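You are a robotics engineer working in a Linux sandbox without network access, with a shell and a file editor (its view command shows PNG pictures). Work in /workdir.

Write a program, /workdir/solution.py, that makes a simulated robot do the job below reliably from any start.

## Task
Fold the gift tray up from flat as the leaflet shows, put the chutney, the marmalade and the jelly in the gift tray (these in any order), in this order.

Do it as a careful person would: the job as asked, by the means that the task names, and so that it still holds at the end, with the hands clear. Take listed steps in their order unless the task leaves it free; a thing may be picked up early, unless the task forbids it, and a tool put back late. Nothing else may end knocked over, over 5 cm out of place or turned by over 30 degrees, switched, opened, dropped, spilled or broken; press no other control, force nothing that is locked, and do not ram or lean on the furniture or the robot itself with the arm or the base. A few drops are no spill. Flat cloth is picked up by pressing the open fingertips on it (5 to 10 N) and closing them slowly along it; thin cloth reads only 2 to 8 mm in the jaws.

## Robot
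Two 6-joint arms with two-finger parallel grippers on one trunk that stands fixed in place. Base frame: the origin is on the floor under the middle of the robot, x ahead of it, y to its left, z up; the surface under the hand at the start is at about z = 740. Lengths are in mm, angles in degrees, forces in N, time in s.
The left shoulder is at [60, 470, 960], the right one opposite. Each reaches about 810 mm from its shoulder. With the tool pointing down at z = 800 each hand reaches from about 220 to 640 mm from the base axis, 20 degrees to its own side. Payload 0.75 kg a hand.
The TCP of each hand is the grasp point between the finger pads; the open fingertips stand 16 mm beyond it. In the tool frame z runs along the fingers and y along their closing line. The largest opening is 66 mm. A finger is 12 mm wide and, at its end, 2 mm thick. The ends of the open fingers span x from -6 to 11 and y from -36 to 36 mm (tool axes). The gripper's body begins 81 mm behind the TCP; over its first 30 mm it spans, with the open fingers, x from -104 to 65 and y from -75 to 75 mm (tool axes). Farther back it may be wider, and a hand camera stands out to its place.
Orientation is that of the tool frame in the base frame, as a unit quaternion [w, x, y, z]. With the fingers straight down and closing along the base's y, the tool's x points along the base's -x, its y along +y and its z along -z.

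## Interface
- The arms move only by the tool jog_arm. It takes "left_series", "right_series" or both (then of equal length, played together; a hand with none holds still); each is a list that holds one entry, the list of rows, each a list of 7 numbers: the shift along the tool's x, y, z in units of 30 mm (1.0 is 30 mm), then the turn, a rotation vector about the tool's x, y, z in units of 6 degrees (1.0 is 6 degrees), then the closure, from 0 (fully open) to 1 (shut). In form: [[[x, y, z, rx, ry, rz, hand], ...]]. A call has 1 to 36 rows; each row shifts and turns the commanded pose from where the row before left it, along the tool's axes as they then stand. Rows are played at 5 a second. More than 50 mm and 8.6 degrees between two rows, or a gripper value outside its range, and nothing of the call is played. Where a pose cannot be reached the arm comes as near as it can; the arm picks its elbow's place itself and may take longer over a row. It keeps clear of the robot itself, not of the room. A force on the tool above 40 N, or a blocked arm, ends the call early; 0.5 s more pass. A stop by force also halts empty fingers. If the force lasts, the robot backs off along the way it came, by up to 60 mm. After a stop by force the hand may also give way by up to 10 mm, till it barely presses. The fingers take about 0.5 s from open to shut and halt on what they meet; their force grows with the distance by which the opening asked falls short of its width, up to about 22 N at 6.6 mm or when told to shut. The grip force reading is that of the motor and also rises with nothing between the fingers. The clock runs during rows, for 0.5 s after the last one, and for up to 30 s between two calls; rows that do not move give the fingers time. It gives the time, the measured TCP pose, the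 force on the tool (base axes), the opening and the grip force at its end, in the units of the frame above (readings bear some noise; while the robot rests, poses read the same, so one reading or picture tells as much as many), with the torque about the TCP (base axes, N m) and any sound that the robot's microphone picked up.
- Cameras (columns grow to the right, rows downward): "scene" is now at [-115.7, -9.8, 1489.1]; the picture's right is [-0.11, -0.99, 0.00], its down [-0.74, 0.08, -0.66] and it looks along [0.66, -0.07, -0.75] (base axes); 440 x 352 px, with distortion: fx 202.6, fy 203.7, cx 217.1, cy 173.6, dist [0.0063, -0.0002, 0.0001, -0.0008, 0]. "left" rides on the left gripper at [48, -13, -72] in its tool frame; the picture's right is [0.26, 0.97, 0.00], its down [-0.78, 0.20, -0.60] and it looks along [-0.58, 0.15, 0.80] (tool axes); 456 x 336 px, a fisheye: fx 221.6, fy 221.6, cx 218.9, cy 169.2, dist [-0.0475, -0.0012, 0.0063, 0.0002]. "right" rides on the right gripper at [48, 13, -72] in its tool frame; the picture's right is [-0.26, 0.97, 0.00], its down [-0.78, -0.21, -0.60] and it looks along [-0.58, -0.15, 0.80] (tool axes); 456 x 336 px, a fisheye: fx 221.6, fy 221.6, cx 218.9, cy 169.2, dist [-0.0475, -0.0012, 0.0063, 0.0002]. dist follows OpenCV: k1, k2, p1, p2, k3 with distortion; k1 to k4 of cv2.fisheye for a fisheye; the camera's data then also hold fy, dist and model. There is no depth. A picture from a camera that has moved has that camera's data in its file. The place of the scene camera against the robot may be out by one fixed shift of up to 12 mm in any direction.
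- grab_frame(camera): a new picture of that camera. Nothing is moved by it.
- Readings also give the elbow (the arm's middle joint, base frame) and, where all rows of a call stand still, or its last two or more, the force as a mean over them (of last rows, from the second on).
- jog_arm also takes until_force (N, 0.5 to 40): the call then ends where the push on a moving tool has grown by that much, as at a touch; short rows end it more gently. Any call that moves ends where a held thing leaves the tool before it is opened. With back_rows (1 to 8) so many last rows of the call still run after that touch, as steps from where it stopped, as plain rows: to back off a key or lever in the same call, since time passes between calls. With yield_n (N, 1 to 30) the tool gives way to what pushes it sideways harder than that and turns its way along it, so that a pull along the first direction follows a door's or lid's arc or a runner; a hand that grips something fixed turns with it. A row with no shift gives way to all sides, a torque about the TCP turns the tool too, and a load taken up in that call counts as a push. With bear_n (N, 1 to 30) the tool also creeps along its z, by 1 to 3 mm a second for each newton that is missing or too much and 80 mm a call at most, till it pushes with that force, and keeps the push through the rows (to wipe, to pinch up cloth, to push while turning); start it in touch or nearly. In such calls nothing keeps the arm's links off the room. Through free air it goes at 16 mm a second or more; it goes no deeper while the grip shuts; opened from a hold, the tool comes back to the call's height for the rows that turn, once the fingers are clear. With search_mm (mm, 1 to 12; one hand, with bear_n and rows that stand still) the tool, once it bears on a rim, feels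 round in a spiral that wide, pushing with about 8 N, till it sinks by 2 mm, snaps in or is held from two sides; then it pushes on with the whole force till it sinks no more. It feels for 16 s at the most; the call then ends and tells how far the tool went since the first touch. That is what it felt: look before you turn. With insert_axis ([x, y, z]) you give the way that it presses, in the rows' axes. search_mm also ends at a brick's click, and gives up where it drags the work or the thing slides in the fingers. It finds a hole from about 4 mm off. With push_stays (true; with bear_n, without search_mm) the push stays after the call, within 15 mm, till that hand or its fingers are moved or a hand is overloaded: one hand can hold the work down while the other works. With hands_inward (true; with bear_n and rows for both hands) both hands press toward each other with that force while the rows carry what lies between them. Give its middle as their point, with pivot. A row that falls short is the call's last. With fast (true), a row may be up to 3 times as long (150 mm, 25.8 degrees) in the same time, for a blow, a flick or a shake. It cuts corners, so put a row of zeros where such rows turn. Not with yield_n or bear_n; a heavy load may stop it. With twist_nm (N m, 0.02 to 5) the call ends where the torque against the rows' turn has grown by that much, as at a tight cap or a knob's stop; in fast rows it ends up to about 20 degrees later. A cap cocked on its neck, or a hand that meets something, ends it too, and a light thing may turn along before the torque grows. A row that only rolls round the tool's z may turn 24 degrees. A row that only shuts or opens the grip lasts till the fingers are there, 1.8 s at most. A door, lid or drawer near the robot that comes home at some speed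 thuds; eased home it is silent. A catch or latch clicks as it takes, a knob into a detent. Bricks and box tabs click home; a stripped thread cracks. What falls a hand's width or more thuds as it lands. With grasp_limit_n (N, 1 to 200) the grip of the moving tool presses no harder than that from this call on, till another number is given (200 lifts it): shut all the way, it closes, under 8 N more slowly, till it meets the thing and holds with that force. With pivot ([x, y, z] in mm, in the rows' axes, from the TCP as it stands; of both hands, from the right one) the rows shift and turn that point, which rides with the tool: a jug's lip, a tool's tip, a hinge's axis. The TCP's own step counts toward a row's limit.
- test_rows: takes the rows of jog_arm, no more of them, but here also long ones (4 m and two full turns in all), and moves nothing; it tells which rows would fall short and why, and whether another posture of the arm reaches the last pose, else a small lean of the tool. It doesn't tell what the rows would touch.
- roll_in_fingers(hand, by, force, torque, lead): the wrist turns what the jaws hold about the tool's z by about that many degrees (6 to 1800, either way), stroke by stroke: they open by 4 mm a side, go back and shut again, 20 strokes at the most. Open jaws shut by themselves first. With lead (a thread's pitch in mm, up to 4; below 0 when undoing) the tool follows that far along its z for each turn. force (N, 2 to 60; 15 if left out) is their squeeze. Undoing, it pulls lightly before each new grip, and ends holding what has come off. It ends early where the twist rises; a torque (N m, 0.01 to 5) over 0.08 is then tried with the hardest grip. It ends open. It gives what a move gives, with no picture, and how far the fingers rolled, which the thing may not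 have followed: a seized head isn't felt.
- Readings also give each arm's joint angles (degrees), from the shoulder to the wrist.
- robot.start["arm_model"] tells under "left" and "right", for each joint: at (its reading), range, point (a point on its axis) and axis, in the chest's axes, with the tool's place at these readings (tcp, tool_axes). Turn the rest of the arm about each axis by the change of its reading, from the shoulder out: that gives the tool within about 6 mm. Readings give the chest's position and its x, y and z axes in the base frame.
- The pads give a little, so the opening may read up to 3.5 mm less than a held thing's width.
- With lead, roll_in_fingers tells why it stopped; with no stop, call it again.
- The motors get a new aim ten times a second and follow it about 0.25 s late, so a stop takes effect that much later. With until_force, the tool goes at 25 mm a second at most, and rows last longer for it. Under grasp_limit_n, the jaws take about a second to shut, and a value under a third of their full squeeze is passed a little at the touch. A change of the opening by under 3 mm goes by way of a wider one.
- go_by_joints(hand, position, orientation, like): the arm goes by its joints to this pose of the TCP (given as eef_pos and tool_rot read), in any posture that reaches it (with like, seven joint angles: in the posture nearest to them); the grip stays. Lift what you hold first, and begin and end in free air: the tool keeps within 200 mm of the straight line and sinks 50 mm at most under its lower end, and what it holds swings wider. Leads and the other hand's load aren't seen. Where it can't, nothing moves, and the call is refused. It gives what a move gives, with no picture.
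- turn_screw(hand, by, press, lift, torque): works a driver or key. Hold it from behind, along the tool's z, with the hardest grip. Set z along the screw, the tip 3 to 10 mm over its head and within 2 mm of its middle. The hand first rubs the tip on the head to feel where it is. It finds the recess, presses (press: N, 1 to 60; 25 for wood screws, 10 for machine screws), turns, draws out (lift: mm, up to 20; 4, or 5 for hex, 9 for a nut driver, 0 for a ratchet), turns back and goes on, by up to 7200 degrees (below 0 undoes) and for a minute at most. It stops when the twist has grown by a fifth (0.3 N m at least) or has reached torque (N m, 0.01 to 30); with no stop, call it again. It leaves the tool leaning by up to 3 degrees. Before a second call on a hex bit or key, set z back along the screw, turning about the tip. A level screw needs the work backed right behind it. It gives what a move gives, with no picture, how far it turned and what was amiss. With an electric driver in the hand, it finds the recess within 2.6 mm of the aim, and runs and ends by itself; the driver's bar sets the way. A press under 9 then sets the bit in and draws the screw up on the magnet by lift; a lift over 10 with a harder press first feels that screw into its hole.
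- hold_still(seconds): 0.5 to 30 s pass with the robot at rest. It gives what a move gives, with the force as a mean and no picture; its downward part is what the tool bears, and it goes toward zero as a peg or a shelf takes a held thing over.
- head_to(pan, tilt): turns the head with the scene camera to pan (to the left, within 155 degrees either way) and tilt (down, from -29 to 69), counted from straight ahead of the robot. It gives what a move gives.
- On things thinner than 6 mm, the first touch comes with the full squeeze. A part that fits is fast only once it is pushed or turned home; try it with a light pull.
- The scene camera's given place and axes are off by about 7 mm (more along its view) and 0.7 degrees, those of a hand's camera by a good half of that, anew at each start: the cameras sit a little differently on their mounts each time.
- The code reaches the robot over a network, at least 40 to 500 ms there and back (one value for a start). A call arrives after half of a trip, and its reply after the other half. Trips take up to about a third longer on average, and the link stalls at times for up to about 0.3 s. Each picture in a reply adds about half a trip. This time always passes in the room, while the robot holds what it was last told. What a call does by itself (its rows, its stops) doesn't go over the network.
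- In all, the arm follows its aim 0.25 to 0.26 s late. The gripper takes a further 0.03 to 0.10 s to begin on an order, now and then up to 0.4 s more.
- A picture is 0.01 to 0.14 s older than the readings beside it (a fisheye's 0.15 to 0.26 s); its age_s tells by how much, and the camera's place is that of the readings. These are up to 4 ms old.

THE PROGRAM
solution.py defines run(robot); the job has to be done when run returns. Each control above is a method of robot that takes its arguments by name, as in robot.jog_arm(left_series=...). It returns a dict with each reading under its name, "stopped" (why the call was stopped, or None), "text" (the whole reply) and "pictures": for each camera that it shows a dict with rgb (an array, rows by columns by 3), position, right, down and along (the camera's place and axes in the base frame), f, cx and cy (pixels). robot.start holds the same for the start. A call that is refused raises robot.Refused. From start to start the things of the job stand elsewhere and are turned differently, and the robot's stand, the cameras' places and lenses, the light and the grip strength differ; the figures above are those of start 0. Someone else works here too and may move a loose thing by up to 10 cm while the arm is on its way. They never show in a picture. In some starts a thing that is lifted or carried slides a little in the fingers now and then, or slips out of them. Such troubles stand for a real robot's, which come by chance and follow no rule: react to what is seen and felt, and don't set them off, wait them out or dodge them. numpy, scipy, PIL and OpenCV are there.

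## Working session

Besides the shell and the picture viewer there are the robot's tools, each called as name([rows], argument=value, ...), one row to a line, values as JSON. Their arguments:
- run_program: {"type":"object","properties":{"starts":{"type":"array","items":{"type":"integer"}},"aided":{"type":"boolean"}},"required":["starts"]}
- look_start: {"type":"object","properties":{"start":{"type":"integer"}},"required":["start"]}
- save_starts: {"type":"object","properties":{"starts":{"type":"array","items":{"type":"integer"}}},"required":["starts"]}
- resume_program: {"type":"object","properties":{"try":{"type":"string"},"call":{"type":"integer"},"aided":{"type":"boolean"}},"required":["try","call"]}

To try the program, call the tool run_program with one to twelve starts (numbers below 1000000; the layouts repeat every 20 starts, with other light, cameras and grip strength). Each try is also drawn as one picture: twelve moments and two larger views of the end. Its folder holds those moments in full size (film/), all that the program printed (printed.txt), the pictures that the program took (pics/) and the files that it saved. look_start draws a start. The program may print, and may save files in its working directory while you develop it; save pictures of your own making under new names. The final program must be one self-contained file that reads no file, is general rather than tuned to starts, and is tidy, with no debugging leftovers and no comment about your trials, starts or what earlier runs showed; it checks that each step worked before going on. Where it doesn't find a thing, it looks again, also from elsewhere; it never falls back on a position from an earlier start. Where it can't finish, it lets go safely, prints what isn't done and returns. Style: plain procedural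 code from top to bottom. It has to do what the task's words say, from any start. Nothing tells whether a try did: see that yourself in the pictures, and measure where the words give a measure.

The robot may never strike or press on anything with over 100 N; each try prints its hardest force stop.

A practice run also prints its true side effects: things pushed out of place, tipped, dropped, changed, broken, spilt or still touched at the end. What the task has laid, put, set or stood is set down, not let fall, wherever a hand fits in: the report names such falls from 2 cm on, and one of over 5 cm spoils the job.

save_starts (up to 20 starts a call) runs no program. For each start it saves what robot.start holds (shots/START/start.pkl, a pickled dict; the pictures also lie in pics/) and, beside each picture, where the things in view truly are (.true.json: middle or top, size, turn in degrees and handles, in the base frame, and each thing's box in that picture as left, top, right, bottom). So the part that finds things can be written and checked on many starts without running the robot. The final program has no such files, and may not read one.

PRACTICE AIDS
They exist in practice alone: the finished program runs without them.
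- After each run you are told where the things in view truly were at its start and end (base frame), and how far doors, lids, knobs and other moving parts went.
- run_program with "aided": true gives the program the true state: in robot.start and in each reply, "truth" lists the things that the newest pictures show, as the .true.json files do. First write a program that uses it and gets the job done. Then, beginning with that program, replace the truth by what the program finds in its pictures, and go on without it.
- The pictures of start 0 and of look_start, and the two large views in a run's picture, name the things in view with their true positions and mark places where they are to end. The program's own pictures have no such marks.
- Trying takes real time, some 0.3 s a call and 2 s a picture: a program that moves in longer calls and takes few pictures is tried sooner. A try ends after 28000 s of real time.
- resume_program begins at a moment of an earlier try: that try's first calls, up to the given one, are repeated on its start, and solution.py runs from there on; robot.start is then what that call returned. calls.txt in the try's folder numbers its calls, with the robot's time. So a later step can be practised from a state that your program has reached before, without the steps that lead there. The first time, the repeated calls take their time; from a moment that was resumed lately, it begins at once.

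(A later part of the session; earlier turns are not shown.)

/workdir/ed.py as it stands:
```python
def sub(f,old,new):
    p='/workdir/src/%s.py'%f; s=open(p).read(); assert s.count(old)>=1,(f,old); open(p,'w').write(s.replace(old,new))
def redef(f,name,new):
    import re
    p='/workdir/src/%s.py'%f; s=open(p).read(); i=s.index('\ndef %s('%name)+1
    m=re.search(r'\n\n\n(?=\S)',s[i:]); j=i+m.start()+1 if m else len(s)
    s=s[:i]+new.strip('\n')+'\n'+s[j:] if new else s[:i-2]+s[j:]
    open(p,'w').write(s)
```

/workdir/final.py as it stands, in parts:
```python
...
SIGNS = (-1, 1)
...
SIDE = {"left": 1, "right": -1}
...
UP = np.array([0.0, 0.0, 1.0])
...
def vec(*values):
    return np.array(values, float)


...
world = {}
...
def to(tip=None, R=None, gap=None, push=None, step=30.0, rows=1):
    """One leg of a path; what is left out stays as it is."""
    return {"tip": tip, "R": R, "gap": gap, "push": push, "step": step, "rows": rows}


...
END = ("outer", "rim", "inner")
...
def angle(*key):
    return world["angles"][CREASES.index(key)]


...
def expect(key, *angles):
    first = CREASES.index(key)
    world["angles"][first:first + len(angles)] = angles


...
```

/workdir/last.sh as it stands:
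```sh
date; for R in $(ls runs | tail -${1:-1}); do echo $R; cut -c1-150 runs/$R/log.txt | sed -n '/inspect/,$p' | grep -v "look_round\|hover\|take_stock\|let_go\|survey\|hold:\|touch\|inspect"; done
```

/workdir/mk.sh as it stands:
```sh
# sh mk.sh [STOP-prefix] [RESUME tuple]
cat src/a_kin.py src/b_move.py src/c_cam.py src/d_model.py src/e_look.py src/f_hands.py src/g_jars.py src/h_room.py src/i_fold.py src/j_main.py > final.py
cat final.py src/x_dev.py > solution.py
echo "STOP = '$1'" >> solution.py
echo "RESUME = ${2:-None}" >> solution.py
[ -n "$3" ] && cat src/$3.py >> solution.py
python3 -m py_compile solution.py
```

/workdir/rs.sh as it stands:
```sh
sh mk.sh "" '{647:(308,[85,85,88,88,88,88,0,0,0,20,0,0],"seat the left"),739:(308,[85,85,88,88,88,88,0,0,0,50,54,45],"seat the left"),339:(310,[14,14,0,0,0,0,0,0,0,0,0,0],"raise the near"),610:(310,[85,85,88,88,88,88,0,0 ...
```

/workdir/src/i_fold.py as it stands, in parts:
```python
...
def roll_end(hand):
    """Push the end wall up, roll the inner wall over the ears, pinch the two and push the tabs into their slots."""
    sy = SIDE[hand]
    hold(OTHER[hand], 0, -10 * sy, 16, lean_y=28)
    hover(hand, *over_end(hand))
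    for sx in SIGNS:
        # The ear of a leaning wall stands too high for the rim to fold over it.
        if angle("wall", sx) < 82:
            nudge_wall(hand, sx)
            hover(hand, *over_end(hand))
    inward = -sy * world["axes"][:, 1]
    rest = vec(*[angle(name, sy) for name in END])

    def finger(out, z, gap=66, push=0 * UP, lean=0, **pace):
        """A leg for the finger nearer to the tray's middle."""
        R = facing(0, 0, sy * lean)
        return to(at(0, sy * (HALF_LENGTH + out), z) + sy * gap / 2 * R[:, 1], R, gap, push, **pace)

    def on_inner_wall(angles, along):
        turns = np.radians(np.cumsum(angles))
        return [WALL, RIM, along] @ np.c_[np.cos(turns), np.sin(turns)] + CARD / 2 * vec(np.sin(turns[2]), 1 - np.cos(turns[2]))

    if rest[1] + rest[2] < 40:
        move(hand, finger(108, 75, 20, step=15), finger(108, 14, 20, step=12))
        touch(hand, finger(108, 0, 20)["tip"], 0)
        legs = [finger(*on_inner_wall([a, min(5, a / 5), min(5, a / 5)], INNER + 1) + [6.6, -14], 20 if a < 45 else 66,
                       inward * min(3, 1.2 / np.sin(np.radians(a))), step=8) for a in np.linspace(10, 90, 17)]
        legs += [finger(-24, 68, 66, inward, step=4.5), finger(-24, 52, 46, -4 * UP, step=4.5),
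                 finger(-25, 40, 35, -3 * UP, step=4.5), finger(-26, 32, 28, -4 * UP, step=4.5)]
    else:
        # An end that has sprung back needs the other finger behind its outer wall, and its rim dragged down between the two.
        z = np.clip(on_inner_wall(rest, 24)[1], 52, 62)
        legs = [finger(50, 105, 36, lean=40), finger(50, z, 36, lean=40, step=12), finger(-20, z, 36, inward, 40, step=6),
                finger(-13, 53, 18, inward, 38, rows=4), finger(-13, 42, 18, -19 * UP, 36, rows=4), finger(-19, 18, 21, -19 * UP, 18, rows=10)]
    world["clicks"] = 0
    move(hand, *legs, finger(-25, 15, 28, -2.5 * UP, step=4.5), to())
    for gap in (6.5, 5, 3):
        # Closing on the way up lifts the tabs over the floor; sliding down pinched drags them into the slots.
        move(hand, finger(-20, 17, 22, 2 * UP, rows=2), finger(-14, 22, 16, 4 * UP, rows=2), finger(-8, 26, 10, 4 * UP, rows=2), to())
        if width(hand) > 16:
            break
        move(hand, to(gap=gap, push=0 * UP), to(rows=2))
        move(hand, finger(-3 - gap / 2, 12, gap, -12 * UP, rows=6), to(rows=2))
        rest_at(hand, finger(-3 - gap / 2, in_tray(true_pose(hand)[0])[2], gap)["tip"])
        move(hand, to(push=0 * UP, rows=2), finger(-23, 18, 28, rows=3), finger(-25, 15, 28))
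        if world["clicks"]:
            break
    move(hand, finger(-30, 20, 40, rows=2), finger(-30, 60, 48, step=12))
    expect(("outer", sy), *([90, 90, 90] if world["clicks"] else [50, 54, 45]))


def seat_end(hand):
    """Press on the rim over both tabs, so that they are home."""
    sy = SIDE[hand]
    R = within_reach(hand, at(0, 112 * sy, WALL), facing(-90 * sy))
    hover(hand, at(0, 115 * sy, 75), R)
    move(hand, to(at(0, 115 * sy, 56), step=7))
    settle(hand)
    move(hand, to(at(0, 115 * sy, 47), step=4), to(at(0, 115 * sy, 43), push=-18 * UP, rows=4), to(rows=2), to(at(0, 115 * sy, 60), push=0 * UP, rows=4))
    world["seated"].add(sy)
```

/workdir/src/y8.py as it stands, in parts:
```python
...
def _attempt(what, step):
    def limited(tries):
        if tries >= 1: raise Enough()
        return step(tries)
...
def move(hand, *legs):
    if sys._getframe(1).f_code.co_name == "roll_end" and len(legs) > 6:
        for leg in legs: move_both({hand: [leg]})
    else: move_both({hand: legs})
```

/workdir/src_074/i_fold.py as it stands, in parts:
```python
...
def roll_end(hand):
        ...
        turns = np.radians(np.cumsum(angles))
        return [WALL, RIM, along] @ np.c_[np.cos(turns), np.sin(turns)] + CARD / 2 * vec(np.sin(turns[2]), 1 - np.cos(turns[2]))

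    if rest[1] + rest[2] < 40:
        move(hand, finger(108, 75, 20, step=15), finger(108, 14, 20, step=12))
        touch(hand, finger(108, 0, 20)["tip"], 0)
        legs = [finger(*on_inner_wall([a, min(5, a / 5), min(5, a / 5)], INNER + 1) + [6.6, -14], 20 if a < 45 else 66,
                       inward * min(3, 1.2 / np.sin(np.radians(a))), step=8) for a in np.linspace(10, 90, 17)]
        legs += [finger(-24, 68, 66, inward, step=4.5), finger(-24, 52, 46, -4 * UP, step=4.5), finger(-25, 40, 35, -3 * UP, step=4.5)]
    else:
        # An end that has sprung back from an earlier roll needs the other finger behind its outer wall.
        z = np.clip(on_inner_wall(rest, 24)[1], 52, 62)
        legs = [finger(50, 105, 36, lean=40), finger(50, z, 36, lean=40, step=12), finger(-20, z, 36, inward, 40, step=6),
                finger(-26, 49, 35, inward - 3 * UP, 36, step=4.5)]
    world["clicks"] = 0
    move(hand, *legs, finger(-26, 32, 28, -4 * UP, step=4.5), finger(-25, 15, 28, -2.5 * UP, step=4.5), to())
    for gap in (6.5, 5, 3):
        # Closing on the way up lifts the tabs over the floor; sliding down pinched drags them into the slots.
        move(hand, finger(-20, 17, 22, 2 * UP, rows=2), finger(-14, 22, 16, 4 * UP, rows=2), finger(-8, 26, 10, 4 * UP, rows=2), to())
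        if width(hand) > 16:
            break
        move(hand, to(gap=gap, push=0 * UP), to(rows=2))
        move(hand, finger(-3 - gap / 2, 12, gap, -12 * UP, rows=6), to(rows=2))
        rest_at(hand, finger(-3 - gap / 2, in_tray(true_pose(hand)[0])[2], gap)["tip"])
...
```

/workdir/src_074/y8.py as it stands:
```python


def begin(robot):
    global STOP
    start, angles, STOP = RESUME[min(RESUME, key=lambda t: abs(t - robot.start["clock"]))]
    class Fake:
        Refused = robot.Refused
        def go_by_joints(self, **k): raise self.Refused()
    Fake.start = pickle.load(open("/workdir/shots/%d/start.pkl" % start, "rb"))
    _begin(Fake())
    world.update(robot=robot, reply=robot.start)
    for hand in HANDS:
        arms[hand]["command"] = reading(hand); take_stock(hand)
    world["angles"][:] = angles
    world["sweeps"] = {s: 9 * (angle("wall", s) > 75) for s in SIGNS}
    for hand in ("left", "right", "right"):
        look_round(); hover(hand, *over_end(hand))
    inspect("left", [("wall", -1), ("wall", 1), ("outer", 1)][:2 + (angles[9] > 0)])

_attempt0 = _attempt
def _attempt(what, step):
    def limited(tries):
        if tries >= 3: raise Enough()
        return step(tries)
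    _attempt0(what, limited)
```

```bash
cd /workdir; cat > e.py <<'E'
from ed import *
sub('i_fold','''finger(-19, 18, 21, -19 * UP, 18, rows=10)]''','''finger(-18, 32, 22, -19 * UP, 33, rows=5),
                to(gap=30, push=-4 * UP, rows=2)]''')
sub('i_fold','''finger(-24, 52, 46, -4 * UP, step=4.5),
                 finger(-25, 40, 35, -3 * UP, step=4.5), finger(-26, 32, 28, -4 * UP, step=4.5)]''','''finger(-24, 52, 46, -4 * UP, step=4.5), finger(-25, 40, 35, -3 * UP, step=4.5)]''')
sub('i_fold','''move(hand, *legs, finger(-25''','''move(hand, *legs, finger(-26, 32, 28, -4 * UP, step=4.5), finger(-25''')
sub('i_fold','''    for sx in SIGNS:
        # The ear of a leaning wall stands too high for the rim to fold over it.
        if angle("wall", sx) < 82:
''','''    rest = vec(*[angle(name, sy) for name in END])
    sprung_back = rest[1] + rest[2] > 40
    for sx in SIGNS:
        # The ear of a leaning wall stands too high for the rim to fold over it.
        if sprung_back or angle("wall", sx) < 82:
''')
sub('i_fold','''    inward = -sy * world["axes"][:, 1]
    rest = vec(*[angle(name, sy) for name in END])
''','''    inward = -sy * world["axes"][:, 1]
''')
sub('i_fold','''if rest[1] + rest[2] < 40:''','''if not sprung_back:''')
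E
python3 e.py; sed -i 's/tries >= 1/tries >= 2/' src/y8.py; sh rs.sh
```

```text
(no output)
```

resume_program(try="070_start308", call=271, aided=true)

```text
start 308: the program ran to its end; ended at 954 s after 85 calls; force stops 1, the hardest at 40 N; side effects: none; picture: runs/078_start308/film.png
truly, at the start (base frame, mm): gift tray middle [487.0, -43.0, 741.0], turned 97.0 degrees; chutney middle [372.0, 349.0, 771.0], turned 8.0 degrees; gift tray inside top [483.0, -44.0, 743.0], turned 97.0 degrees; marmalade middle [537.0, -311.0, 771.0], turned 26.0 degrees; jelly middle [322.0, -186.0, 771.0], turned -89.0 degrees; gift tray right back ear middle [390.0, 89.0, 741.0], turned to -0.0 degrees (shut 90.0, open 0.0); gift tray right outer wall middle [469.0, 99.0, 741.0], turned to 0.0 degrees (shut 90.0, open 0.0); gift tray right wall top middle [466.0, 125.0, 741.0], turned to -0.0 degrees (shut 90.0, open 0.0); gift tray left back ear middle [425.0, -195.0, 741.0], turned to 0.0 degrees (shut 90.0, open 0.0); gift tray right inner wall middle [463.0, 150.0, 741.0], turned to -0.0 degrees (shut 90.0, open 0.0); gift tray back wall middle [406.0, -53.0, 741.0], turned to -0.0 degrees (shut 90.0, open 0.0); gift tray left outer wall middle [505.0, -186.0, 741.0], turned to 0.0 degrees (shut 90.0, open 0.0); gift tray left wall top middle [508.0, -212.0, 741.0], turned to -0.0 degrees (shut 90.0, open 0.0); gift tray left inner wall middle [511.0, -237.0, 741.0], turned to -0.0 degrees (shut 90.0, open 0.0); gift tray right front ear middle [549.0, 108.0, 741.0], turned to 0.0 degrees (shut 90.0, open 0.0); gift tray left front ear middle [584.0, -175.0, 741.0], turned to -0.0 degrees (shut 90.0, open 0.0)
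truly, at the end (base frame, mm): gift tray middle [384.0, -4.0, 741.0], turned 89.0 degrees; chutney middle [372.0, 349.0, 771.0], turned 8.0 degrees; gift tray inside top [380.0, -4.0, 743.0], turned 89.0 degrees; marmalade middle [537.0, -311.0, 771.0], turned 26.0 degrees; jelly middle [349.0, -328.0, 771.0], turned -109.0 degrees; gift tray left inner wall middle [380.0, -199.0, 743.0], turned to -0.0 degrees (shut 90.0, open 0.0); gift tray left wall top middle [380.0, -173.0, 742.0], turned to -0.1 degrees (shut 90.0, open 0.0); gift tray left back ear middle [346.0, -124.0, 765.0], turned to 82.2 degrees (shut 90.0, open 0.0); gift tray left outer wall middle [381.0, -147.0, 742.0], turned to 1.0 degrees (shut 90.0, open 0.0); gift tray right wall top middle [386.0, 114.0, 787.0], turned to 76.6 degrees (shut 90.0, open 0.0); gift tray left front ear middle [416.0, -122.0, 765.0], turned to 90.7 degrees (shut 90.0, open 0.0); gift tray right outer wall middle [387.0, 117.0, 764.0], turned to 89.5 degrees (shut 90.0, open 0.0); gift tray right inner wall middle [386.0, 110.0, 766.0], turned to 102.3 degrees (shut 90.0, open 0.0)
truly, parts that move: gift tray right back ear turns from 90 (shut) to 0 (open) degrees: -0 at the start, -0 to 90.2 on the way, 89.5 at the end; gift tray right outer wall turns from 90 (shut) to 0 (open) degrees: 0 at the start, 0 to 90.5 on the way, 89.5 at the end; gift tray right wall top turns from 90 (shut) to 0 (open) degrees: -0 at the start, -0 to 80.2 on the way, 76.6 at the end; gift tray left back ear turns from 90 (shut) to 0 (open) degrees: 0 at the start, 0 to 82.6 on the way, 82.2 at the end; gift tray right inner wall turns from 90 (shut) to 0 (open) degrees: -0 at the start, -0 to 117.2 on the way, 102.3 at the end;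 gift tray back wall turns from 90 (shut) to 0 (open) degrees: -0 at the start, -0 to 85.7 on the way, 85 at the end; gift tray left outer wall turns from 90 (shut) to 0 (open) degrees: 0 at the start, 0 to 1.2 on the way, 1 at the end; gift tray left wall top turns from 90 (shut) to 0 (open) degrees: -0 at the start, -0.1 to -0 on the way, -0.1 at the end
roll the left end in: stopped in row 2 (left hand): the force on the tool passed its limit at 40 N (the readin
roll the left end in: not done yet
```

```bash
cd /workdir; sh last.sh
```

```text
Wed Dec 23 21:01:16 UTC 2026
078_start308
  look 2 l 145 0.97 err[-4 -5 -1] dz-1.1 tw [ 3.7 -1.7] N=83(84) F=81(83) nl=88(0) Lo=49(52) Lr=54(37) Li=45(69)
== roll the left end in call 6 t=749
  look 4 r 78 0.99 err[-2 -1  0] dz2.3 tw [ 1.4 -1.4] Lr=54(37) Li=45(69)
  look 5 l 108 0.92 err[-2 -6  0] dz-1.6 tw [ 3.9 -1.6] Lr=54(37) Li=45(69)
#16 nudge_wall:4 l[-80 99 91] e[0 -1 1] w0 | N=86 
  look 6 l 120 0.94 err[-3 -5 -1] dz-0.9 tw [ 3.8 -1.6] Lr=54(39) Li=45(69)
#19 nudge_wall:4 l[81 100 90] e[1 0 0] w0 | F=86 @[385 -2 -2] 
  look 7 l 108 0.98 err[-2 -4  0] dz-0.9 tw [ 3.6 -1.6] Lr=55(39) Li=46(69)
#22 roll_end:36 l[1 186 94] e[1 2 0] w36 | 
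#23 roll_end:36 l[1 186 45] e[1 1 0] w36 | 
#24 roll_end:36 l[4 118 45] e[4 3 1] w37 | fl=90 Lo=90 Lr=40 
#25 roll_end:36 l[5 125 43] e[5 10 -5] w24 | Lo=83 Lr=44 Li=94 @[386 -5 -2] !! ['stopped in row 4 (left hand): the held thing left the tool; the comma
#26 roll_end:36 r[4 -7 3] e[0 -2 0] w0 | Lo=86 Lr=28 Li=116 
#27 roll_end:36 l[6 124 43] e[6 9 -5] w24 | Lo=83 Lr=43 Li=95 !! ['stopped (left hand): the held thing left the tool; the commanded pose is now the me
#28 roll_end:36 l[6 121 31] e[6 6 -6] w20 | Lo=88 Lr=77 Li=87 
#29 roll_end:36 l[6 119 22] e[6 7 -4] w24 | Lr=80 
#30 roll_end:36 l[4 121 16] e[4 9 -10] w36 | Lo=85 Lr=57 @[387 2 -2] !! ['stopped in row 2 (left hand): the force on the tool passed its limit at 40 N
PRINT roll the left end in: stopped in row 2 (left hand): the force on the tool passed its limit at 40 N (the readings are from after the stop); the c
  look 9 l 143 0.97 err[-3 -5  0] dz-1.1 tw [ 3.8 -1.7] Lo=51(52) Lr=55(44) Li=51(69)
  look 10 r 92 0.99 err[-2 -2  0] dz2.5 tw [ 1.6 -2.1] Lr=56(44) Li=51(69)
  look 11 l 109 0.92 err[-3 -4  0] dz-1.8 tw [ 3.8 -1.5] Lr=56(43) Li=51(69)
#47 nudge_wall:4 l[-79 99 91] e[1 -1 1] w0 | 
  look 12 l 105 0.98 err[-4 -5 -1] dz-1.2 tw [ 3.8 -1.6] Lr=55(43) Li=50(69)
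#50 nudge_wall:4 l[82 100 89] e[2 0 -1] w0 | 
  look 13 l 117 0.97 err[-2 -4  0] dz-1.3 tw [ 3.6 -1.6] Li=50(69)
#53 roll_end:36 l[1 185 93] e[1 0 0] w36 | 
#54 roll_end:36 l[1 185 43] e[1 0 1] w36 | 
#55 roll_end:36 l[3 118 42] e[3 4 0] w36 | Lo=90 
#56 roll_end:36 l[4 123 40] e[4 8 -7] w19 | Lo=89 Lr=53 Li=90 @[384 -4 -1] 
#57 roll_end:36 l[5 122 33] e[5 7 -4] w20 | Lr=77 Li=92 
#58 roll_end:36 l[5 119 23] e[5 7 -3] w24 | 
#59 roll_end:36 l[0 117 18] e[0 5 -8] w29 | Lo=87 Lr=56 Li=96 
#60 roll_end:36 l[0 111 28] e[0 2 -4] w26 | Li=91 
#61 roll_end:36 l[0 109 14] e[0 -1 -1] w28 | Lr=59 Li=95 
#62 roll_end:36 l[0 109 13] e[0 -1 -2] w28 | 
#63 roll_end:39 l[1 118 27] e[1 0 1] w9 | Lo=90 Lr=62 Li=117 
#64 roll_end:42 l[1 118 27] e[1 0 1] w8 | 
#65 roll_end:43 l[2 118 17] e[2 0 5] w9 | Lr=78 Li=102 
#66 roll_end:45 l[3 108 16] e[3 -2 1] w29 | Lr=76 
#67 roll_end:39 l[3 117 28] e[3 -1 2] w10 | Lr=72 Li=107 
#68 roll_end:42 l[2 118 28] e[2 0 2] w8 | Li=108 
#69 roll_end:43 l[3 117 27] e[3 -1 15] w9 | Lr=78 Li=103 
#70 roll_end:45 l[2 108 17] e[2 -2 2] w28 | 
#71 roll_end:39 l[2 117 29] e[2 0 3] w10 | Lr=72 Li=107 
#72 roll_end:42 l[2 118 28] e[2 0 2] w8 | 
#73 roll_end:43 l[2 117 24] e[2 -1 12] w9 | Lr=79 Li=102 
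#74 roll_end:45 l[2 108 17] e[2 -2 2] w28 | Lr=77 
#75 roll_end:48 l[1 114 59] e[1 0 -1] w48 | 
  look 14 l 195 0.92 err[-4 -3 -1] dz-1.6 tw [ 3.8 -1.5] Lo=57(90) Lr=45(77) Li=56(102)
PRINT roll the left end in: not done yet
END t=953 N=85 F=86 nr=82 nl=90 fr=91 fl=90 Ro=1 Rr=-0 Ri=-0 Lo=90 Lr=77 Li=102
```

```bash
cd /workdir; cat > e.py <<'E'
from ed import *
sub('i_fold','''finger(-13, 42, 18, -19 * UP, 36, rows=4), finger(-18, 32, 22, -19 * UP, 33, rows=5),
                to(gap=30, push=-4 * UP, rows=2)]''','''finger(-12, 36, 18, -23 * UP, 36, rows=6), to(rows=2),
                to(push=-3 * UP, rows=3), finger(-25, 42, 33, inward - 3 * UP, 33, rows=3)]''')
sub('i_fold','''    expect(("outer", sy), *([90, 90, 90] if world["clicks"] else [50, 54, 45]))
''','''    if not world["clicks"]:
        # The tabs may stick in their slots just short of the click.
        expect(("outer", sy), 50, 54, 45)
        press_rim(hand)
    if world["clicks"]:
        expect(("outer", sy), 90, 90, 90)
''')
sub('i_fold','''def seat_end(hand):
    """Press on the rim over both tabs, so that they are home."""''','''def press_rim(hand):
    """Press on the rim over both tabs, so that they go home."""''')
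sub('i_fold','''push=0 * UP, rows=4))
    world["seated"].add(sy)''','''push=0 * UP, rows=4))


def seat_end(hand):
    press_rim(hand)
    world["seated"].add(SIDE[hand])''')
E
python3 e.py; grep -E "^275 " runs/070_start310/calls.txt; sed -i 's/610:(310,\[85,85,88,88,88,88,0,0,0,20,0,0\],"seat the left")/706:(310,[85,85,88,88,88,88,0,0,0,50,54,45],"loosen the right")/; s/45\],"seat the left"/45],"loosen the right"/' rs.sh; cat rs.sh; sh rs.sh
```

```text
275 699.3 s jog_arm
sh mk.sh "" '{647:(308,[85,85,88,88,88,88,0,0,0,20,0,0],"seat the left"),739:(308,[85,85,88,88,88,88,0,0,0,50,54,45],"loosen the right"),339:(310,[14,14,0,0,0,0,0,0,0,0,0,0],"raise the near"),706:(310,[85,85,88,88,88,88,0,0,0,50,54,45],"loosen the right")}' y8
```

resume_program(try="070_start308", call=271, aided=true)

```text
start 308: the program ran to its end; ended at 1012 s after 110 calls; force stops 0; side effects: none; picture: runs/079_start308/film.png
truly, at the start (base frame, mm): gift tray middle [487.0, -43.0, 741.0], turned 97.0 degrees; chutney middle [372.0, 349.0, 771.0], turned 8.0 degrees; gift tray inside top [483.0, -44.0, 743.0], turned 97.0 degrees; marmalade middle [537.0, -311.0, 771.0], turned 26.0 degrees; jelly middle [322.0, -186.0, 771.0], turned -89.0 degrees; gift tray right back ear middle [390.0, 89.0, 741.0], turned to -0.0 degrees (shut 90.0, open 0.0); gift tray right outer wall middle [469.0, 99.0, 741.0], turned to 0.0 degrees (shut 90.0, open 0.0); gift tray right wall top middle [466.0, 125.0, 741.0], turned to -0.0 degrees (shut 90.0, open 0.0); gift tray left back ear middle [425.0, -195.0, 741.0], turned to 0.0 degrees (shut 90.0, open 0.0); gift tray right inner wall middle [463.0, 150.0, 741.0], turned to -0.0 degrees (shut 90.0, open 0.0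); gift tray back wall middle [406.0, -53.0, 741.0], turned to -0.0 degrees (shut 90.0, open 0.0); gift tray left outer wall middle [505.0, -186.0, 741.0], turned to 0.0 degrees (shut 90.0, open 0.0); gift tray left wall top middle [508.0, -212.0, 741.0], turned to -0.0 degrees (shut 90.0, open 0.0); gift tray left inner wall middle [511.0, -237.0, 741.0], turned to -0.0 degrees (shut 90.0, open 0.0); gift tray right front ear middle [549.0, 108.0, 741.0], turned to 0.0 degrees (shut 90.0, open 0.0); gift tray left front ear middle [584.0, -175.0, 741.0], turned to -0.0 degrees (shut 90.0, open 0.0)
truly, at the end (base frame, mm): gift tray middle [384.0, -6.0, 741.0], turned 89.0 degrees; chutney middle [372.0, 349.0, 771.0], turned 8.0 degrees; gift tray inside top [380.0, -6.0, 743.0], turned 89.0 degrees; marmalade middle [537.0, -311.0, 771.0], turned 26.0 degrees; jelly middle [349.0, -328.0, 771.0], turned -109.0 degrees; gift tray right wall top middle [386.0, 111.0, 787.0], turned to 87.7 degrees (shut 90.0, open 0.0); gift tray right outer wall middle [386.0, 115.0, 764.0], turned to 89.3 degrees (shut 90.0, open 0.0); gift tray right inner wall middle [386.0, 107.0, 765.0], turned to 91.4 degrees (shut 90.0, open 0.0); gift tray front wall middle [445.0, -7.0, 764.0], turned to 85.0 degrees (shut 90.0, open 0.0); gift tray back wall middle [324.0, -6.0, 764.0], turned to 85.2 degrees (shut 90.0, open 0.0); gift tray left front ear middle [418.0, -124.0, 765.0], turned to 90.8 degrees (shut 90.0, open 0.0); gift tray left back ear middle [347.0, -127.0, 765.0], turned to 82.2 degrees (shut 90.0, open 0.0); gift tray left inner wall middle [382.0, -201.0, 743.0], turned to -0.0 degrees (shut 90.0, open 0.0); gift tray left outer wall middle [382.0, -150.0, 742.0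], turned to 0.9 degrees (shut 90.0, open 0.0); gift tray left wall top middle [382.0, -176.0, 742.0], turned to -0.1 degrees (shut 90.0, open 0.0); leaflet middle [747.0, -7.0, 873.0], turned -93.0 degrees
truly, parts that move: gift tray right back ear turns from 90 (shut) to 0 (open) degrees: -0 at the start, -0 to 90.1 on the way, 89.4 at the end; gift tray right outer wall turns from 90 (shut) to 0 (open) degrees: 0 at the start, 0 to 90.5 on the way, 89.3 at the end; gift tray right wall top turns from 90 (shut) to 0 (open) degrees: -0 at the start, -0 to 87.7 on the way, 87.7 at the end; gift tray left back ear turns from 90 (shut) to 0 (open) degrees: 0 at the start, 0 to 82.6 on the way, 82.2 at the end; gift tray right inner wall turns from 90 (shut) to 0 (open) degrees: -0 at the start, -0 to 116.7 on the way, 91.4 at the end; gift tray back wall turns from 90 (shut) to 0 (open) degrees: -0 at the start, -0 to 85.7 on the way, 85.2 at the end; gift tray left outer wall turns from 90 (shut) to 0 (open) degrees: 0 at the start, 0 to 1.2 on the way, 0.9 at the end; gift tray left wall top turns from 90 (shut) to 0 (open) degrees: -0 at the start, -0.1 to -0 on the way, -0.1 at the end
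roll the left end in: not done yet
```

resume_program(try="070_start310", call=275, aided=true)

```text
start 310: the program ran to its end; ended at 966 s after 113 calls; force stops 0; side effects: none; picture: runs/080_start310/film.png
truly, at the start (base frame, mm): gift tray middle [427.0, -18.0, 741.0], turned -121.0 degrees; chutney middle [395.0, 347.0, 771.0], turned 119.0 degrees; gift tray inside top [431.0, -20.0, 743.0], turned -121.0 degrees; marmalade middle [583.0, -239.0, 771.0], turned 40.0 degrees; jelly middle [357.0, -342.0, 771.0], turned 119.0 degrees; gift tray right back ear middle [421.0, -181.0, 741.0], turned to -0.0 degrees (shut 90.0, open 0.0); gift tray right inner wall middle [326.0, -184.0, 741.0], turned to -0.0 degrees (shut 90.0, open 0.0); gift tray right wall top middle [339.0, -162.0, 741.0], turned to -0.0 degrees (shut 90.0, open 0.0); gift tray right outer wall middle [353.0, -140.0, 741.0], turned to 0.0 degrees (shut 90.0, open 0.0); gift tray front wall middle [358.0, 25.0, 741.0], turned to -0.0 degrees (shut 90.0, open 0.0); gift tray left front ear middle [434.0, 146.0, 741.0], turned to -0.0 degrees (shut 90.0, open 0.0); gift tray back wall middle [497.0, -60.0, 741.0], turned to -0.0 degrees (shut 90.0, open 0.0); gift tray right front ear middle [284.0, -98.0, 741.0], turned to 0.0 degrees (shut 90.0, open 0.0); gift tray left outer wall middle [502.0, 105.0, 741.0], turned to 0.0 degrees (shut 90.0, open 0.0); gift tray left wall top middle [516.0, 127.0, 741.0], turned to -0.0 degrees (shut 90.0, open 0.0); gift tray left inner wall middle [529.0, 149.0, 741.0], turned to -0.0 degrees (shut 90.0, open 0.0)
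truly, at the end (base frame, mm): gift tray middle [379.0, 5.0, 741.0], turned -92.0 degrees; chutney middle [395.0, 347.0, 771.0], turned 119.0 degrees; gift tray inside top [383.0, 5.0, 743.0], turned -92.0 degrees; marmalade middle [535.0, -288.0, 771.0], turned 33.0 degrees; jelly middle [357.0, -342.0, 771.0], turned 119.0 degrees; gift tray right inner wall middle [373.0, -189.0, 743.0], turned to -0.0 degrees (shut 90.0, open 0.0); gift tray left wall top middle [384.0, 154.0, 781.0], turned to 29.0 degrees (shut 90.0, open 0.0); gift tray left inner wall middle [383.0, 135.0, 793.0], turned to 72.9 degrees (shut 90.0, open 0.0); gift tray right wall top middle [373.0, -164.0, 742.0], turned to -0.0 degrees (shut 90.0, open 0.0); gift tray left outer wall middle [383.0, 140.0, 759.0], turned to 52.2 degrees (shut 90.0, open 0.0); gift tray right outer wall middle [374.0, -138.0, 742.0], turned to 0.9 degrees (shut 90.0, open 0.0); gift tray right front ear middle [340.0, -113.0, 765.0], turned to 84.9 degrees (shut 90.0, open 0.0); gift tray left back ear middle [421.0, 122.0, 768.0], turned to 87.5 degrees (shut 90.0, open 0.0); gift tray right back ear middle [413.0, -114.0, 768.0], turned to 88.8 degrees (shut 90.0, open 0.0)
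truly, parts that move: gift tray right back ear turns from 90 (shut) to 0 (open) degrees: -0 at the start, -1.2 to 172 on the way, 88.8 at the end; gift tray right inner wall turns from 90 (shut) to 0 (open) degrees: -0 at the start, -0 to -0 on the way, -0 at the end; gift tray right wall top turns from 90 (shut) to 0 (open) degrees: -0 at the start, -0 to -0 on the way, -0 at the end; gift tray right outer wall turns from 90 (shut) to 0 (open) degrees: 0 at the start, 0 to 1.6 on the way, 0.9 at the end; gift tray front wall turns from 90 (shut) to 0 (open) degrees: -0 at the start, -0 to 160.5 on the way, 85.8 at the end; gift tray left front ear turns from 90 (shut) to 0 (open) degrees: -0 at the start, -77.3 to 167.2 on the way, 86.9 at the end; gift tray back wall turns from 90 (shut) to 0 (open) degrees: -0 at the start, -0 to 134.5 on the way, 78.3 at the end; gift tray right front ear turns from 90 (shut) to 0 (open) degrees: 0 at the start, -77.3 to 164.2 on the way, 84.9 at the end
roll the left end in: not done yet
roll the left end in: not done yet
```

```bash
cd /workdir; sh mk.sh ""; cp final.py solution.py; sh last.sh 2 | cut -c1-120
```

```text
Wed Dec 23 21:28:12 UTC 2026
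079_start308
  look 2 l 144 0.97 err[-4 -5 -1] dz-0.9 tw [ 3.7 -1.7] N=83(84) F=81(83) nl=88(0) Lo=50(52) Lr=54(37) Li=45(69)
== roll the left end in call 6 t=749
  look 4 r 101 1.00 err[-2 -1  0] dz2.1 tw [ 1.5 -1.5] Lr=53(37) Li=44(69)
  look 5 l 115 0.95 err[-3 -5 -1] dz-1.4 tw [ 3.7 -1.6] Lr=54(37) Li=45(69)
#16 nudge_wall:4 l[-79 98 90] e[1 -2 0] w0 | N=86 
  look 6 l 113 0.97 err[-2 -5  0] dz-1.2 tw [ 3.7 -1.6] Lr=54(39) Li=45(69)
#19 nudge_wall:4 l[81 100 89] e[1 0 -1] w0 | F=86 
  look 7 l 110 0.97 err[-3 -5  0] dz-0.7 tw [ 3.6 -1.6] Lr=54(39) Li=46(69)
#22 roll_end:36 l[1 185 93] e[1 0 -1] w36 | 
#23 roll_end:36 l[1 185 45] e[1 0 0] w36 | 
#24 roll_end:36 l[4 118 44] e[4 3 0] w37 | fl=90 Lo=90 Lr=40 
#25 roll_end:36 l[4 122 41] e[4 7 -6] w19 | fl=92 Lr=50 Li=90 @[386 -4 -2] 
#26 roll_end:36 l[6 121 32] e[6 5 1] w21 | fl=89 Lo=89 Lr=78 
#27 roll_end:36 l[6 121 32] e[6 5 1] w21 | 
#28 roll_end:36 l[6 121 32] e[6 5 2] w21 | Li=86 
#29 roll_end:36 l[4 114 33] e[4 5 0] w35 | Lr=48 Li=78 
#30 roll_end:36 l[-4 110 27] e[-4 1 -5] w28 | Lo=86 Lr=56 Li=90 
#31 roll_end:36 l[-2 108 14] e[-2 -1 -1] w28 | Lr=59 Li=95 
#32 roll_end:36 l[-2 109 13] e[-2 -1 -2] w28 | 
#33 roll_end:39 l[1 116 28] e[1 -2 2] w11 | Lo=90 Lr=62 Li=113 
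#34 roll_end:42 l[1 117 28] e[1 -1 2] w8 | Li=116 
#35 roll_end:43 l[1 116 25] e[1 -1 13] w9 | Lr=75 Li=105 
#36 roll_end:45 l[3 108 18] e[3 -2 3] w28 | Li=103 
#37 roll_end:39 l[2 117 27] e[2 -1 1] w10 | Lr=69 Li=110 
#38 roll_end:42 l[2 117 27] e[2 -1 1] w8 | 
#39 roll_end:43 l[3 117 23] e[3 -1 11] w9 | Lr=74 Li=107 
#40 roll_end:45 l[2 107 18] e[2 -2 3] w28 | Li=105 
#41 roll_end:39 l[0 117 28] e[0 -1 2] w9 | N=84 Lr=63 Li=116 
#42 roll_end:42 l[0 117 28] e[0 -1 2] w8 | 
#43 roll_end:43 l[1 117 27] e[1 -1 15] w8 | 
#44 roll_end:45 l[2 109 19] e[2 -1 4] w28 | Lo=87 Lr=58 Li=93 
#45 roll_end:48 l[2 114 61] e[2 -1 1] w48 | nl=87 Lo=52 Lr=41 Li=69 
  look 8 l 146 0.97 err[-3 -4  0] dz0.4 tw [ 3.9 -1.7] Lr=57(41) Li=47(69)
#48 press_rim:5 l[-1 115 56] e[-1 0 0] w65 | Lr=45 Li=73 
#49 settle:10 l[-1 113 56] e[-1 -2 0] w65 | 
#50 settle:10 l[1 116 56] e[1 1 0] w65 | 
#51 settle:10 l[1 116 56] e[1 1 0] w65 | 
#52 press_rim:7 l[1 114 60] e[1 -1 0] w65 | N=86 fl=85 Lr=42 Li=70 
  look 9 l 150 0.96 err[-1 -6  0] dz-0.5 tw [ 3.7 -1.7] Lo=49(52) Lr=57(42) Li=49(69)
PRINT roll the left end in: not done yet
  look 11 l 152 0.97 err[-2 -6  0] dz-0.9 tw [ 3.8 -1.7] Lo=49(52) Lr=57(42) Li=50(69)
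  look 12 r 96 0.99 err[-1 -1  0] dz2.5 tw [ 1.5 -2.2] Lr=58(42) Li=50(69)
  look 13 l 106 0.91 err[-2 -5  0] dz-2.2 tw [ 4.  -1.7] Lr=58(42) Li=50(69)
#72 nudge_wall:4 l[-80 100 90] e[0 0 0] w0 | 
  look 14 l 105 0.96 err[-3 -5  0] dz-1.7 tw [ 3.8 -1.6] Lr=57(42) Li=50(69)
#75 nudge_wall:4 l[82 101 89] e[2 1 -1] w0 | fl=88 
  look 15 l 107 0.93 err[-2 -4  0] dz-1.4 tw [ 3.9 -1.7] Lr=57(42) Li=49(69)
#78 roll_end:36 l[0 186 93] e[0 1 0] w37 | 
#79 roll_end:36 l[2 185 40] e[2 1 -1] w37 | 
#80 roll_end:36 l[3 118 40] e[3 4 -2] w37 | nl=90 fl=90 Lo=90 Lr=44 
#81 roll_end:36 l[3 123 39] e[3 8 -8] w19 | Lo=88 Lr=50 Li=93 @[384 -7 -1] 
#82 roll_end:36 l[5 121 31] e[5 5 0] w21 | Lr=75 Li=96 
#83 roll_end:36 l[5 121 31] e[5 5 0] w21 | 
#84 roll_end:36 l[5 121 31] e[5 5 1] w21 | Li=86 
#85 roll_end:36 l[4 114 32] e[4 5 -1] w36 | Lr=46 Li=76 
#86 roll_end:36 l[-2 110 29] e[-2 2 -3] w28 | Lo=85 Lr=54 Li=90 
#87 roll_end:36 l[-2 109 15] e[-2 -1 0] w28 | Lo=87 Lr=58 Li=96 
#88 roll_end:36 l[-2 109 14] e[-2 -1 -1] w28 | 
#89 roll_end:39 l[-1 117 28] e[-1 -1 2] w9 | Lo=90 Lr=63 Li=117 
#90 roll_end:42 l[-1 117 28] e[-1 -1 2] w8 | F=85 Lr=66 Li=114 
#91 roll_end:43 l[1 118 18] e[1 0 6] w9 | Lr=75 Li=106 
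#92 roll_end:45 l[3 108 17] e[3 -2 2] w29 | 
#93 roll_end:39 l[3 117 29] e[3 -1 3] w10 | Lr=72 
#94 roll_end:42 l[3 117 29] e[3 0 3] w8 | Li=109 
#95 roll_end:43 l[4 117 27] e[4 -1 15] w9 | Lr=80 Li=101 !! ['heard: click, click']
#96 roll_end:45 l[1 108 16] e[1 -2 1] w28 | Lr=78 
#97 roll_end:48 l[1 114 60] e[1 -1 0] w48 | 
  look 16 l 197 0.96 err[-3 -2  0] dz-1.6 tw [ 3.9 -1.5] Lo=90(90) Lr=90(78) Li=90(101)
== seat the left end call 99 t=986
  look 18 l 178 0.88 err[-3 -3 -1] dz-0.4 tw [ 4.  -1.7] Lr=90(78)
#104 press_rim:5 l[-2 113 57] e[-2 -2 1] w65 | 
#105 settle:10 l[1 115 56] e[1 0 0] w65 | 
#106 settle:10 l[1 115 56] e[1 0 0] w65 | 
#107 settle:10 l[-2 116 55] e[-2 1 -1] w65 | 
#108 press_rim:7 l[-1 114 59] e[-1 -1 -1] w65 | Lr=88 Li=91 
  look 19 l 196 0.96 err[-3 -4  0] dz-1.0 tw [ 3.9 -1.5] Lo=90(89) Lr=90(88) Li=90(91)
== stop call 110
END t=1012 N=85 F=85 nr=82 nl=89 fr=91 fl=89 Ro=1 Rr=-0 Ri=-0 Lo=89 Lr=88 Li=91
080_start310
  look 2 l 139 0.99 err[-5 -4 -2] dz1.4 tw [0.8 2.4] N=83(86) F=77(78) Lo=51(52) Lr=54(35) Li=45(72)
== roll the left end in call 6 t=709
  look 4 r 129 0.99 err[-2  2  0] dz2.7 tw [0.6 1.6] Lr=55(35) Li=46(72)
  look 5 l 117 0.97 err[-4 -4 -2] dz0.9 tw [0.6 2.5] Lr=55(35) Li=46(72)
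#16 nudge_wall:4 l[-80 99 91] e[0 -1 1] w0 | 
  look 6 l 117 0.97 err[-5 -3 -1] dz1.4 tw [0.7 2.5] Lr=55(35) Li=46(72)
#19 nudge_wall:4 l[80 100 91] e[0 0 1] w0 | fl=88 
  look 7 l 119 0.98 err[-4 -4 -1] dz1.5 tw [0.6 2.5] Lr=55(35) Li=46(72)
#22 roll_end:36 l[0 184 94] e[0 0 0] w41 | 
#23 roll_end:36 l[0 186 44] e[0 1 -1] w36 | 
#24 roll_end:36 l[2 115 46] e[2 0 1] w36 | nl=90 fl=92 Lo=90 
#25 roll_end:36 l[3 120 45] e[3 5 -2] w17 | nl=98 Li=74 
#26 roll_end:36 l[5 119 33] e[5 3 2] w20 | nl=90 Lr=49 Li=96 
#27 roll_end:36 l[5 120 30] e[5 4 -1] w20 | fl=89 Lo=88 Lr=52 Li=100 
#28 roll_end:36 l[5 120 30] e[5 4 -1] w20 | F=80 
#29 roll_end:36 l[3 115 30] e[3 5 -3] w35 | Lo=84 Lr=38 Li=88 
#30 roll_end:36 l[-1 109 29] e[-1 0 -3] w31 | F=78 Lo=88 Lr=45 Li=95 
#31 roll_end:36 l[-1 109 13] e[-1 -1 -2] w29 | Li=106 
#32 roll_end:36 l[-1 109 13] e[-1 -1 -2] w28 | 
#33 roll_end:39 l[-5 117 18] e[-5 0 -8] w11 | F=82 Lo=91 Lr=54 Li=122 
#34 roll_end:42 l[-5 118 17] e[-5 0 -9] w9 | Lr=58 
#35 roll_end:43 l[-4 118 12] e[-4 0 0] w9 | Lr=61 Li=119 
#36 roll_end:45 l[2 110 19] e[2 0 4] w28 | F=80 Lo=88 Lr=50 Li=101 
#37 roll_end:39 l[1 119 29] e[1 1 3] w9 | F=82 Lo=91 Lr=54 Li=123 @[386 2 -5] 
#38 roll_end:42 l[1 119 29] e[1 1 3] w8 | Lr=58 Li=121 
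#39 roll_end:43 l[3 119 18] e[3 1 6] w8 | Lr=62 Li=117 
#40 roll_end:45 l[2 109 18] e[2 -1 3] w38 | F=79 fl=87 Lo=82 Lr=6 Li=108 
#41 roll_end:39 l[-3 113 19] e[-3 -5 -7] w37 | nl=88 Lo=78 Li=110 
#42 roll_end:48 l[2 114 63] e[2 -1 3] w48 | Lo=52 Lr=21 Li=72 
  look 8 l 153 0.82 err[-3 -4 -1] dz0.8 tw [0.8 2.3] Lr=50(21) Li=44(72)
#45 press_rim:5 l[2 112 59] e[2 -3 3] w66 | Lo=43 Lr=32 Li=85 
#46 settle:10 l[0 114 55] e[0 -1 -1] w66 | Li=88 
#47 settle:10 l[-1 117 56] e[-1 2 0] w66 | Lo=39 
#48 settle:10 l[2 114 58] e[2 -1 2] w66 | Lo=43 Li=85 
#49 press_rim:7 l[0 114 61] e[0 -1 1] w66 | Lo=45 Li=81 
  look 9 l 146 0.98 err[-5 -5 -1] dz1.7 tw [0.7 2.3] Lo=44(46) Lr=52(28) Li=44(72)
PRINT roll the left end in: not done yet
  look 11 l 138 0.98 err[-5 -4 -1] dz1.6 tw [0.7 2.2] Lo=45(46) Lr=51(28) Li=44(72)
  look 12 r 82 0.99 err[-1  2  0] dz3.0 tw [0.6 1.5] Lr=52(28) Li=45(72)
  look 13 l 118 0.99 err[-4 -4 -1] dz1.3 tw [0.5 2.4] Lr=52(28) Li=44(72)
#69 nudge_wall:4 l[-80 100 90] e[0 0 0] w0 | 
  look 14 l 113 0.97 err[-4 -5 -1] dz1.7 tw [0.5 2.3] Lr=52(28) Li=44(72)
#72 nudge_wall:4 l[82 103 89] e[2 3 -1] w0 | 
  look 15 l 117 1.00 err[-4 -6 -1] dz1.8 tw [0.5 2.5] Lr=52(28) Li=44(72)
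#75 roll_end:36 l[-1 187 93] e[-1 3 -1] w35 | 
#76 roll_end:36 l[1 188 45] e[1 3 0] w35 | 
#77 roll_end:36 l[1 118 44] e[1 3 0] w36 | fl=89 Lo=88 
#78 roll_end:36 l[2 122 43] e[2 7 -4] w16 | nl=95 fl=92 Lo=91 Lr=32 Li=93 @[383 2 -4] 
#79 roll_end:36 l[4 120 30] e[4 4 0] w21 | nl=89 fl=90 Lo=89 Lr=47 Li=101 
#80 roll_end:36 l[4 121 29] e[4 5 -2] w21 | Lr=50 Li=103 
#81 roll_end:36 l[4 121 29] e[4 5 -2] w21 | 
#82 roll_end:36 l[1 114 30] e[1 5 -3] w36 | Lo=87 Lr=36 Li=88 
#83 roll_end:36 l[-2 110 29] e[-2 1 -3] w28 | Lr=41 Li=102 
#84 roll_end:36 l[0 110 13] e[0 0 -2] w28 | Lo=89 Li=111 
#85 roll_end:36 l[0 110 13] e[0 1 -2] w28 | 
#86 roll_end:39 l[-5 119 20] e[-5 1 -6] w11 | F=81 Lo=90 Lr=52 Li=122 
#87 roll_end:42 l[-5 119 20] e[-5 1 -6] w11 | Lr=54 
#88 roll_end:43 l[-5 120 6] e[-5 2 -6] w9 | Lr=59 Li=121 
#89 roll_end:45 l[0 110 15] e[0 0 0] w31 | Lo=88 Lr=42 Li=105 
#90 roll_end:39 l[-3 120 20] e[-3 2 -6] w11 | Lo=91 Lr=53 Li=122 @[379 4 -2] 
#91 roll_end:42 l[-3 120 20] e[-3 3 -6] w8 | Lr=58 
#92 roll_end:43 l[-2 120 17] e[-2 3 5] w8 | Lr=60 Li=119 
#93 roll_end:45 l[2 111 17] e[2 2 2] w29 | F=80 Lo=89 Lr=46 Li=106 
#94 roll_end:39 l[-1 120 19] e[-1 2 -7] w12 | F=82 Lo=90 Lr=53 Li=122 
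#95 roll_end:42 l[-1 121 20] e[-1 3 -6] w8 | Lr=58 
#96 roll_end:43 l[0 121 16] e[0 3 4] w9 | Lr=60 Li=119 
#97 roll_end:45 l[4 112 16] e[4 2 1] w28 | Lo=89 Lr=44 Li=108 
#98 roll_end:48 l[0 117 59] e[0 2 -1] w48 | F=78 nl=87 fl=86 Lo=52 Lr=29 Li=73 
  look 16 l 144 0.94 err[-3 -4 -1] dz0.8 tw [0.6 2.3] Lr=54(29) Li=45(73)
#101 press_rim:5 l[2 117 56] e[2 2 0] w65 | Lr=33 Li=83 
#102 settle:10 l[0 115 56] e[0 0 0] w65 | 
#103 press_rim:7 l[-2 115 60] e[-2 0 0] w65 | Lr=31 Li=79 
  look 17 l 132 0.98 err[-4 -4 -1] dz1.4 tw [0.7 2.3] Lo=51(52) Lr=53(29) Li=45(73)
PRINT roll the left end in: not done yet
END t=965 N=86 F=78 nr=85 nl=87 fr=89 fl=88 Ro=1 Rr=-0 Ri=-0 Lo=52 Lr=29 Li=73
```

```bash
cd /workdir && ls && cat mk.sh && sh mk.sh "" && cp final.py solution.py && wc -l solution.py && python -c "import ast;ast.parse(open('solution.py').read())" && md5sum solution.py
```

```text
__pycache__
cm.py
col.npy
col.py
dry.py
e.py
ed.py
ends.py
final.py
fing.py
fing2.py
geo.py
jarsnaps.pkl
jl.py
last.sh
lg.sh
lib.py
ly.py
lying.pkl
mk.sh
mkstage.py
mont.py
old
ortho.py
pics
pv.py
r1.txt
r2.txt
rect.py
rs.sh
runs
sc.py
shots
solution.py
src
src_037
src_040
src_043
src_048
src_055
src_059
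src_070
src_074
start0
sv.py
sysid.py
sysid2.py
t1.py
t10.py
t11.py
t12.py
t13.py
t14.py
t15.py
t16.py
t17.py
t18.py
t19.py
t2.py
t20.py
t21.py
t22.py
t23.py
t24.py
t25.py
t26.py
t27.py
t28.py
t29.py
t3.py
t30.py
t31.py
t32.py
t33.py
t34.py
t35.py
t36.py
t37.py
t38.py
t39.py
t4.py
t40.py
t41.py
t42.py
t43.py
t44.py
t45.py
t46.py
t47.py
t48.py
t49.py
t5.py
t50.py
t51.py
t52.py
t53.py
t54.py
t55.py
t56.py
t57.py
t58.py
t59.py
t6.py
t60.py
t7.py
t8.py
t9.py
top.py
top2.py
v
# sh mk.sh [STOP-prefix] [RESUME tuple]
cat src/a_kin.py src/b_move.py src/c_cam.py src/d_model.py src/e_look.py src/f_hands.py src/g_jars.py src/h_room.py src/i_fold.py src/j_main.py > final.py
cat final.py src/x_dev.py > solution.py
echo "STOP = '$1'" >> solution.py
echo "RESUME = ${2:-None}" >> solution.py
[ -n "$3" ] && cat src/$3.py >> solution.py
python3 -m py_compile solution.py
1571 solution.py
aae80363716c08587c5e8dba274f4428  solution.py
```

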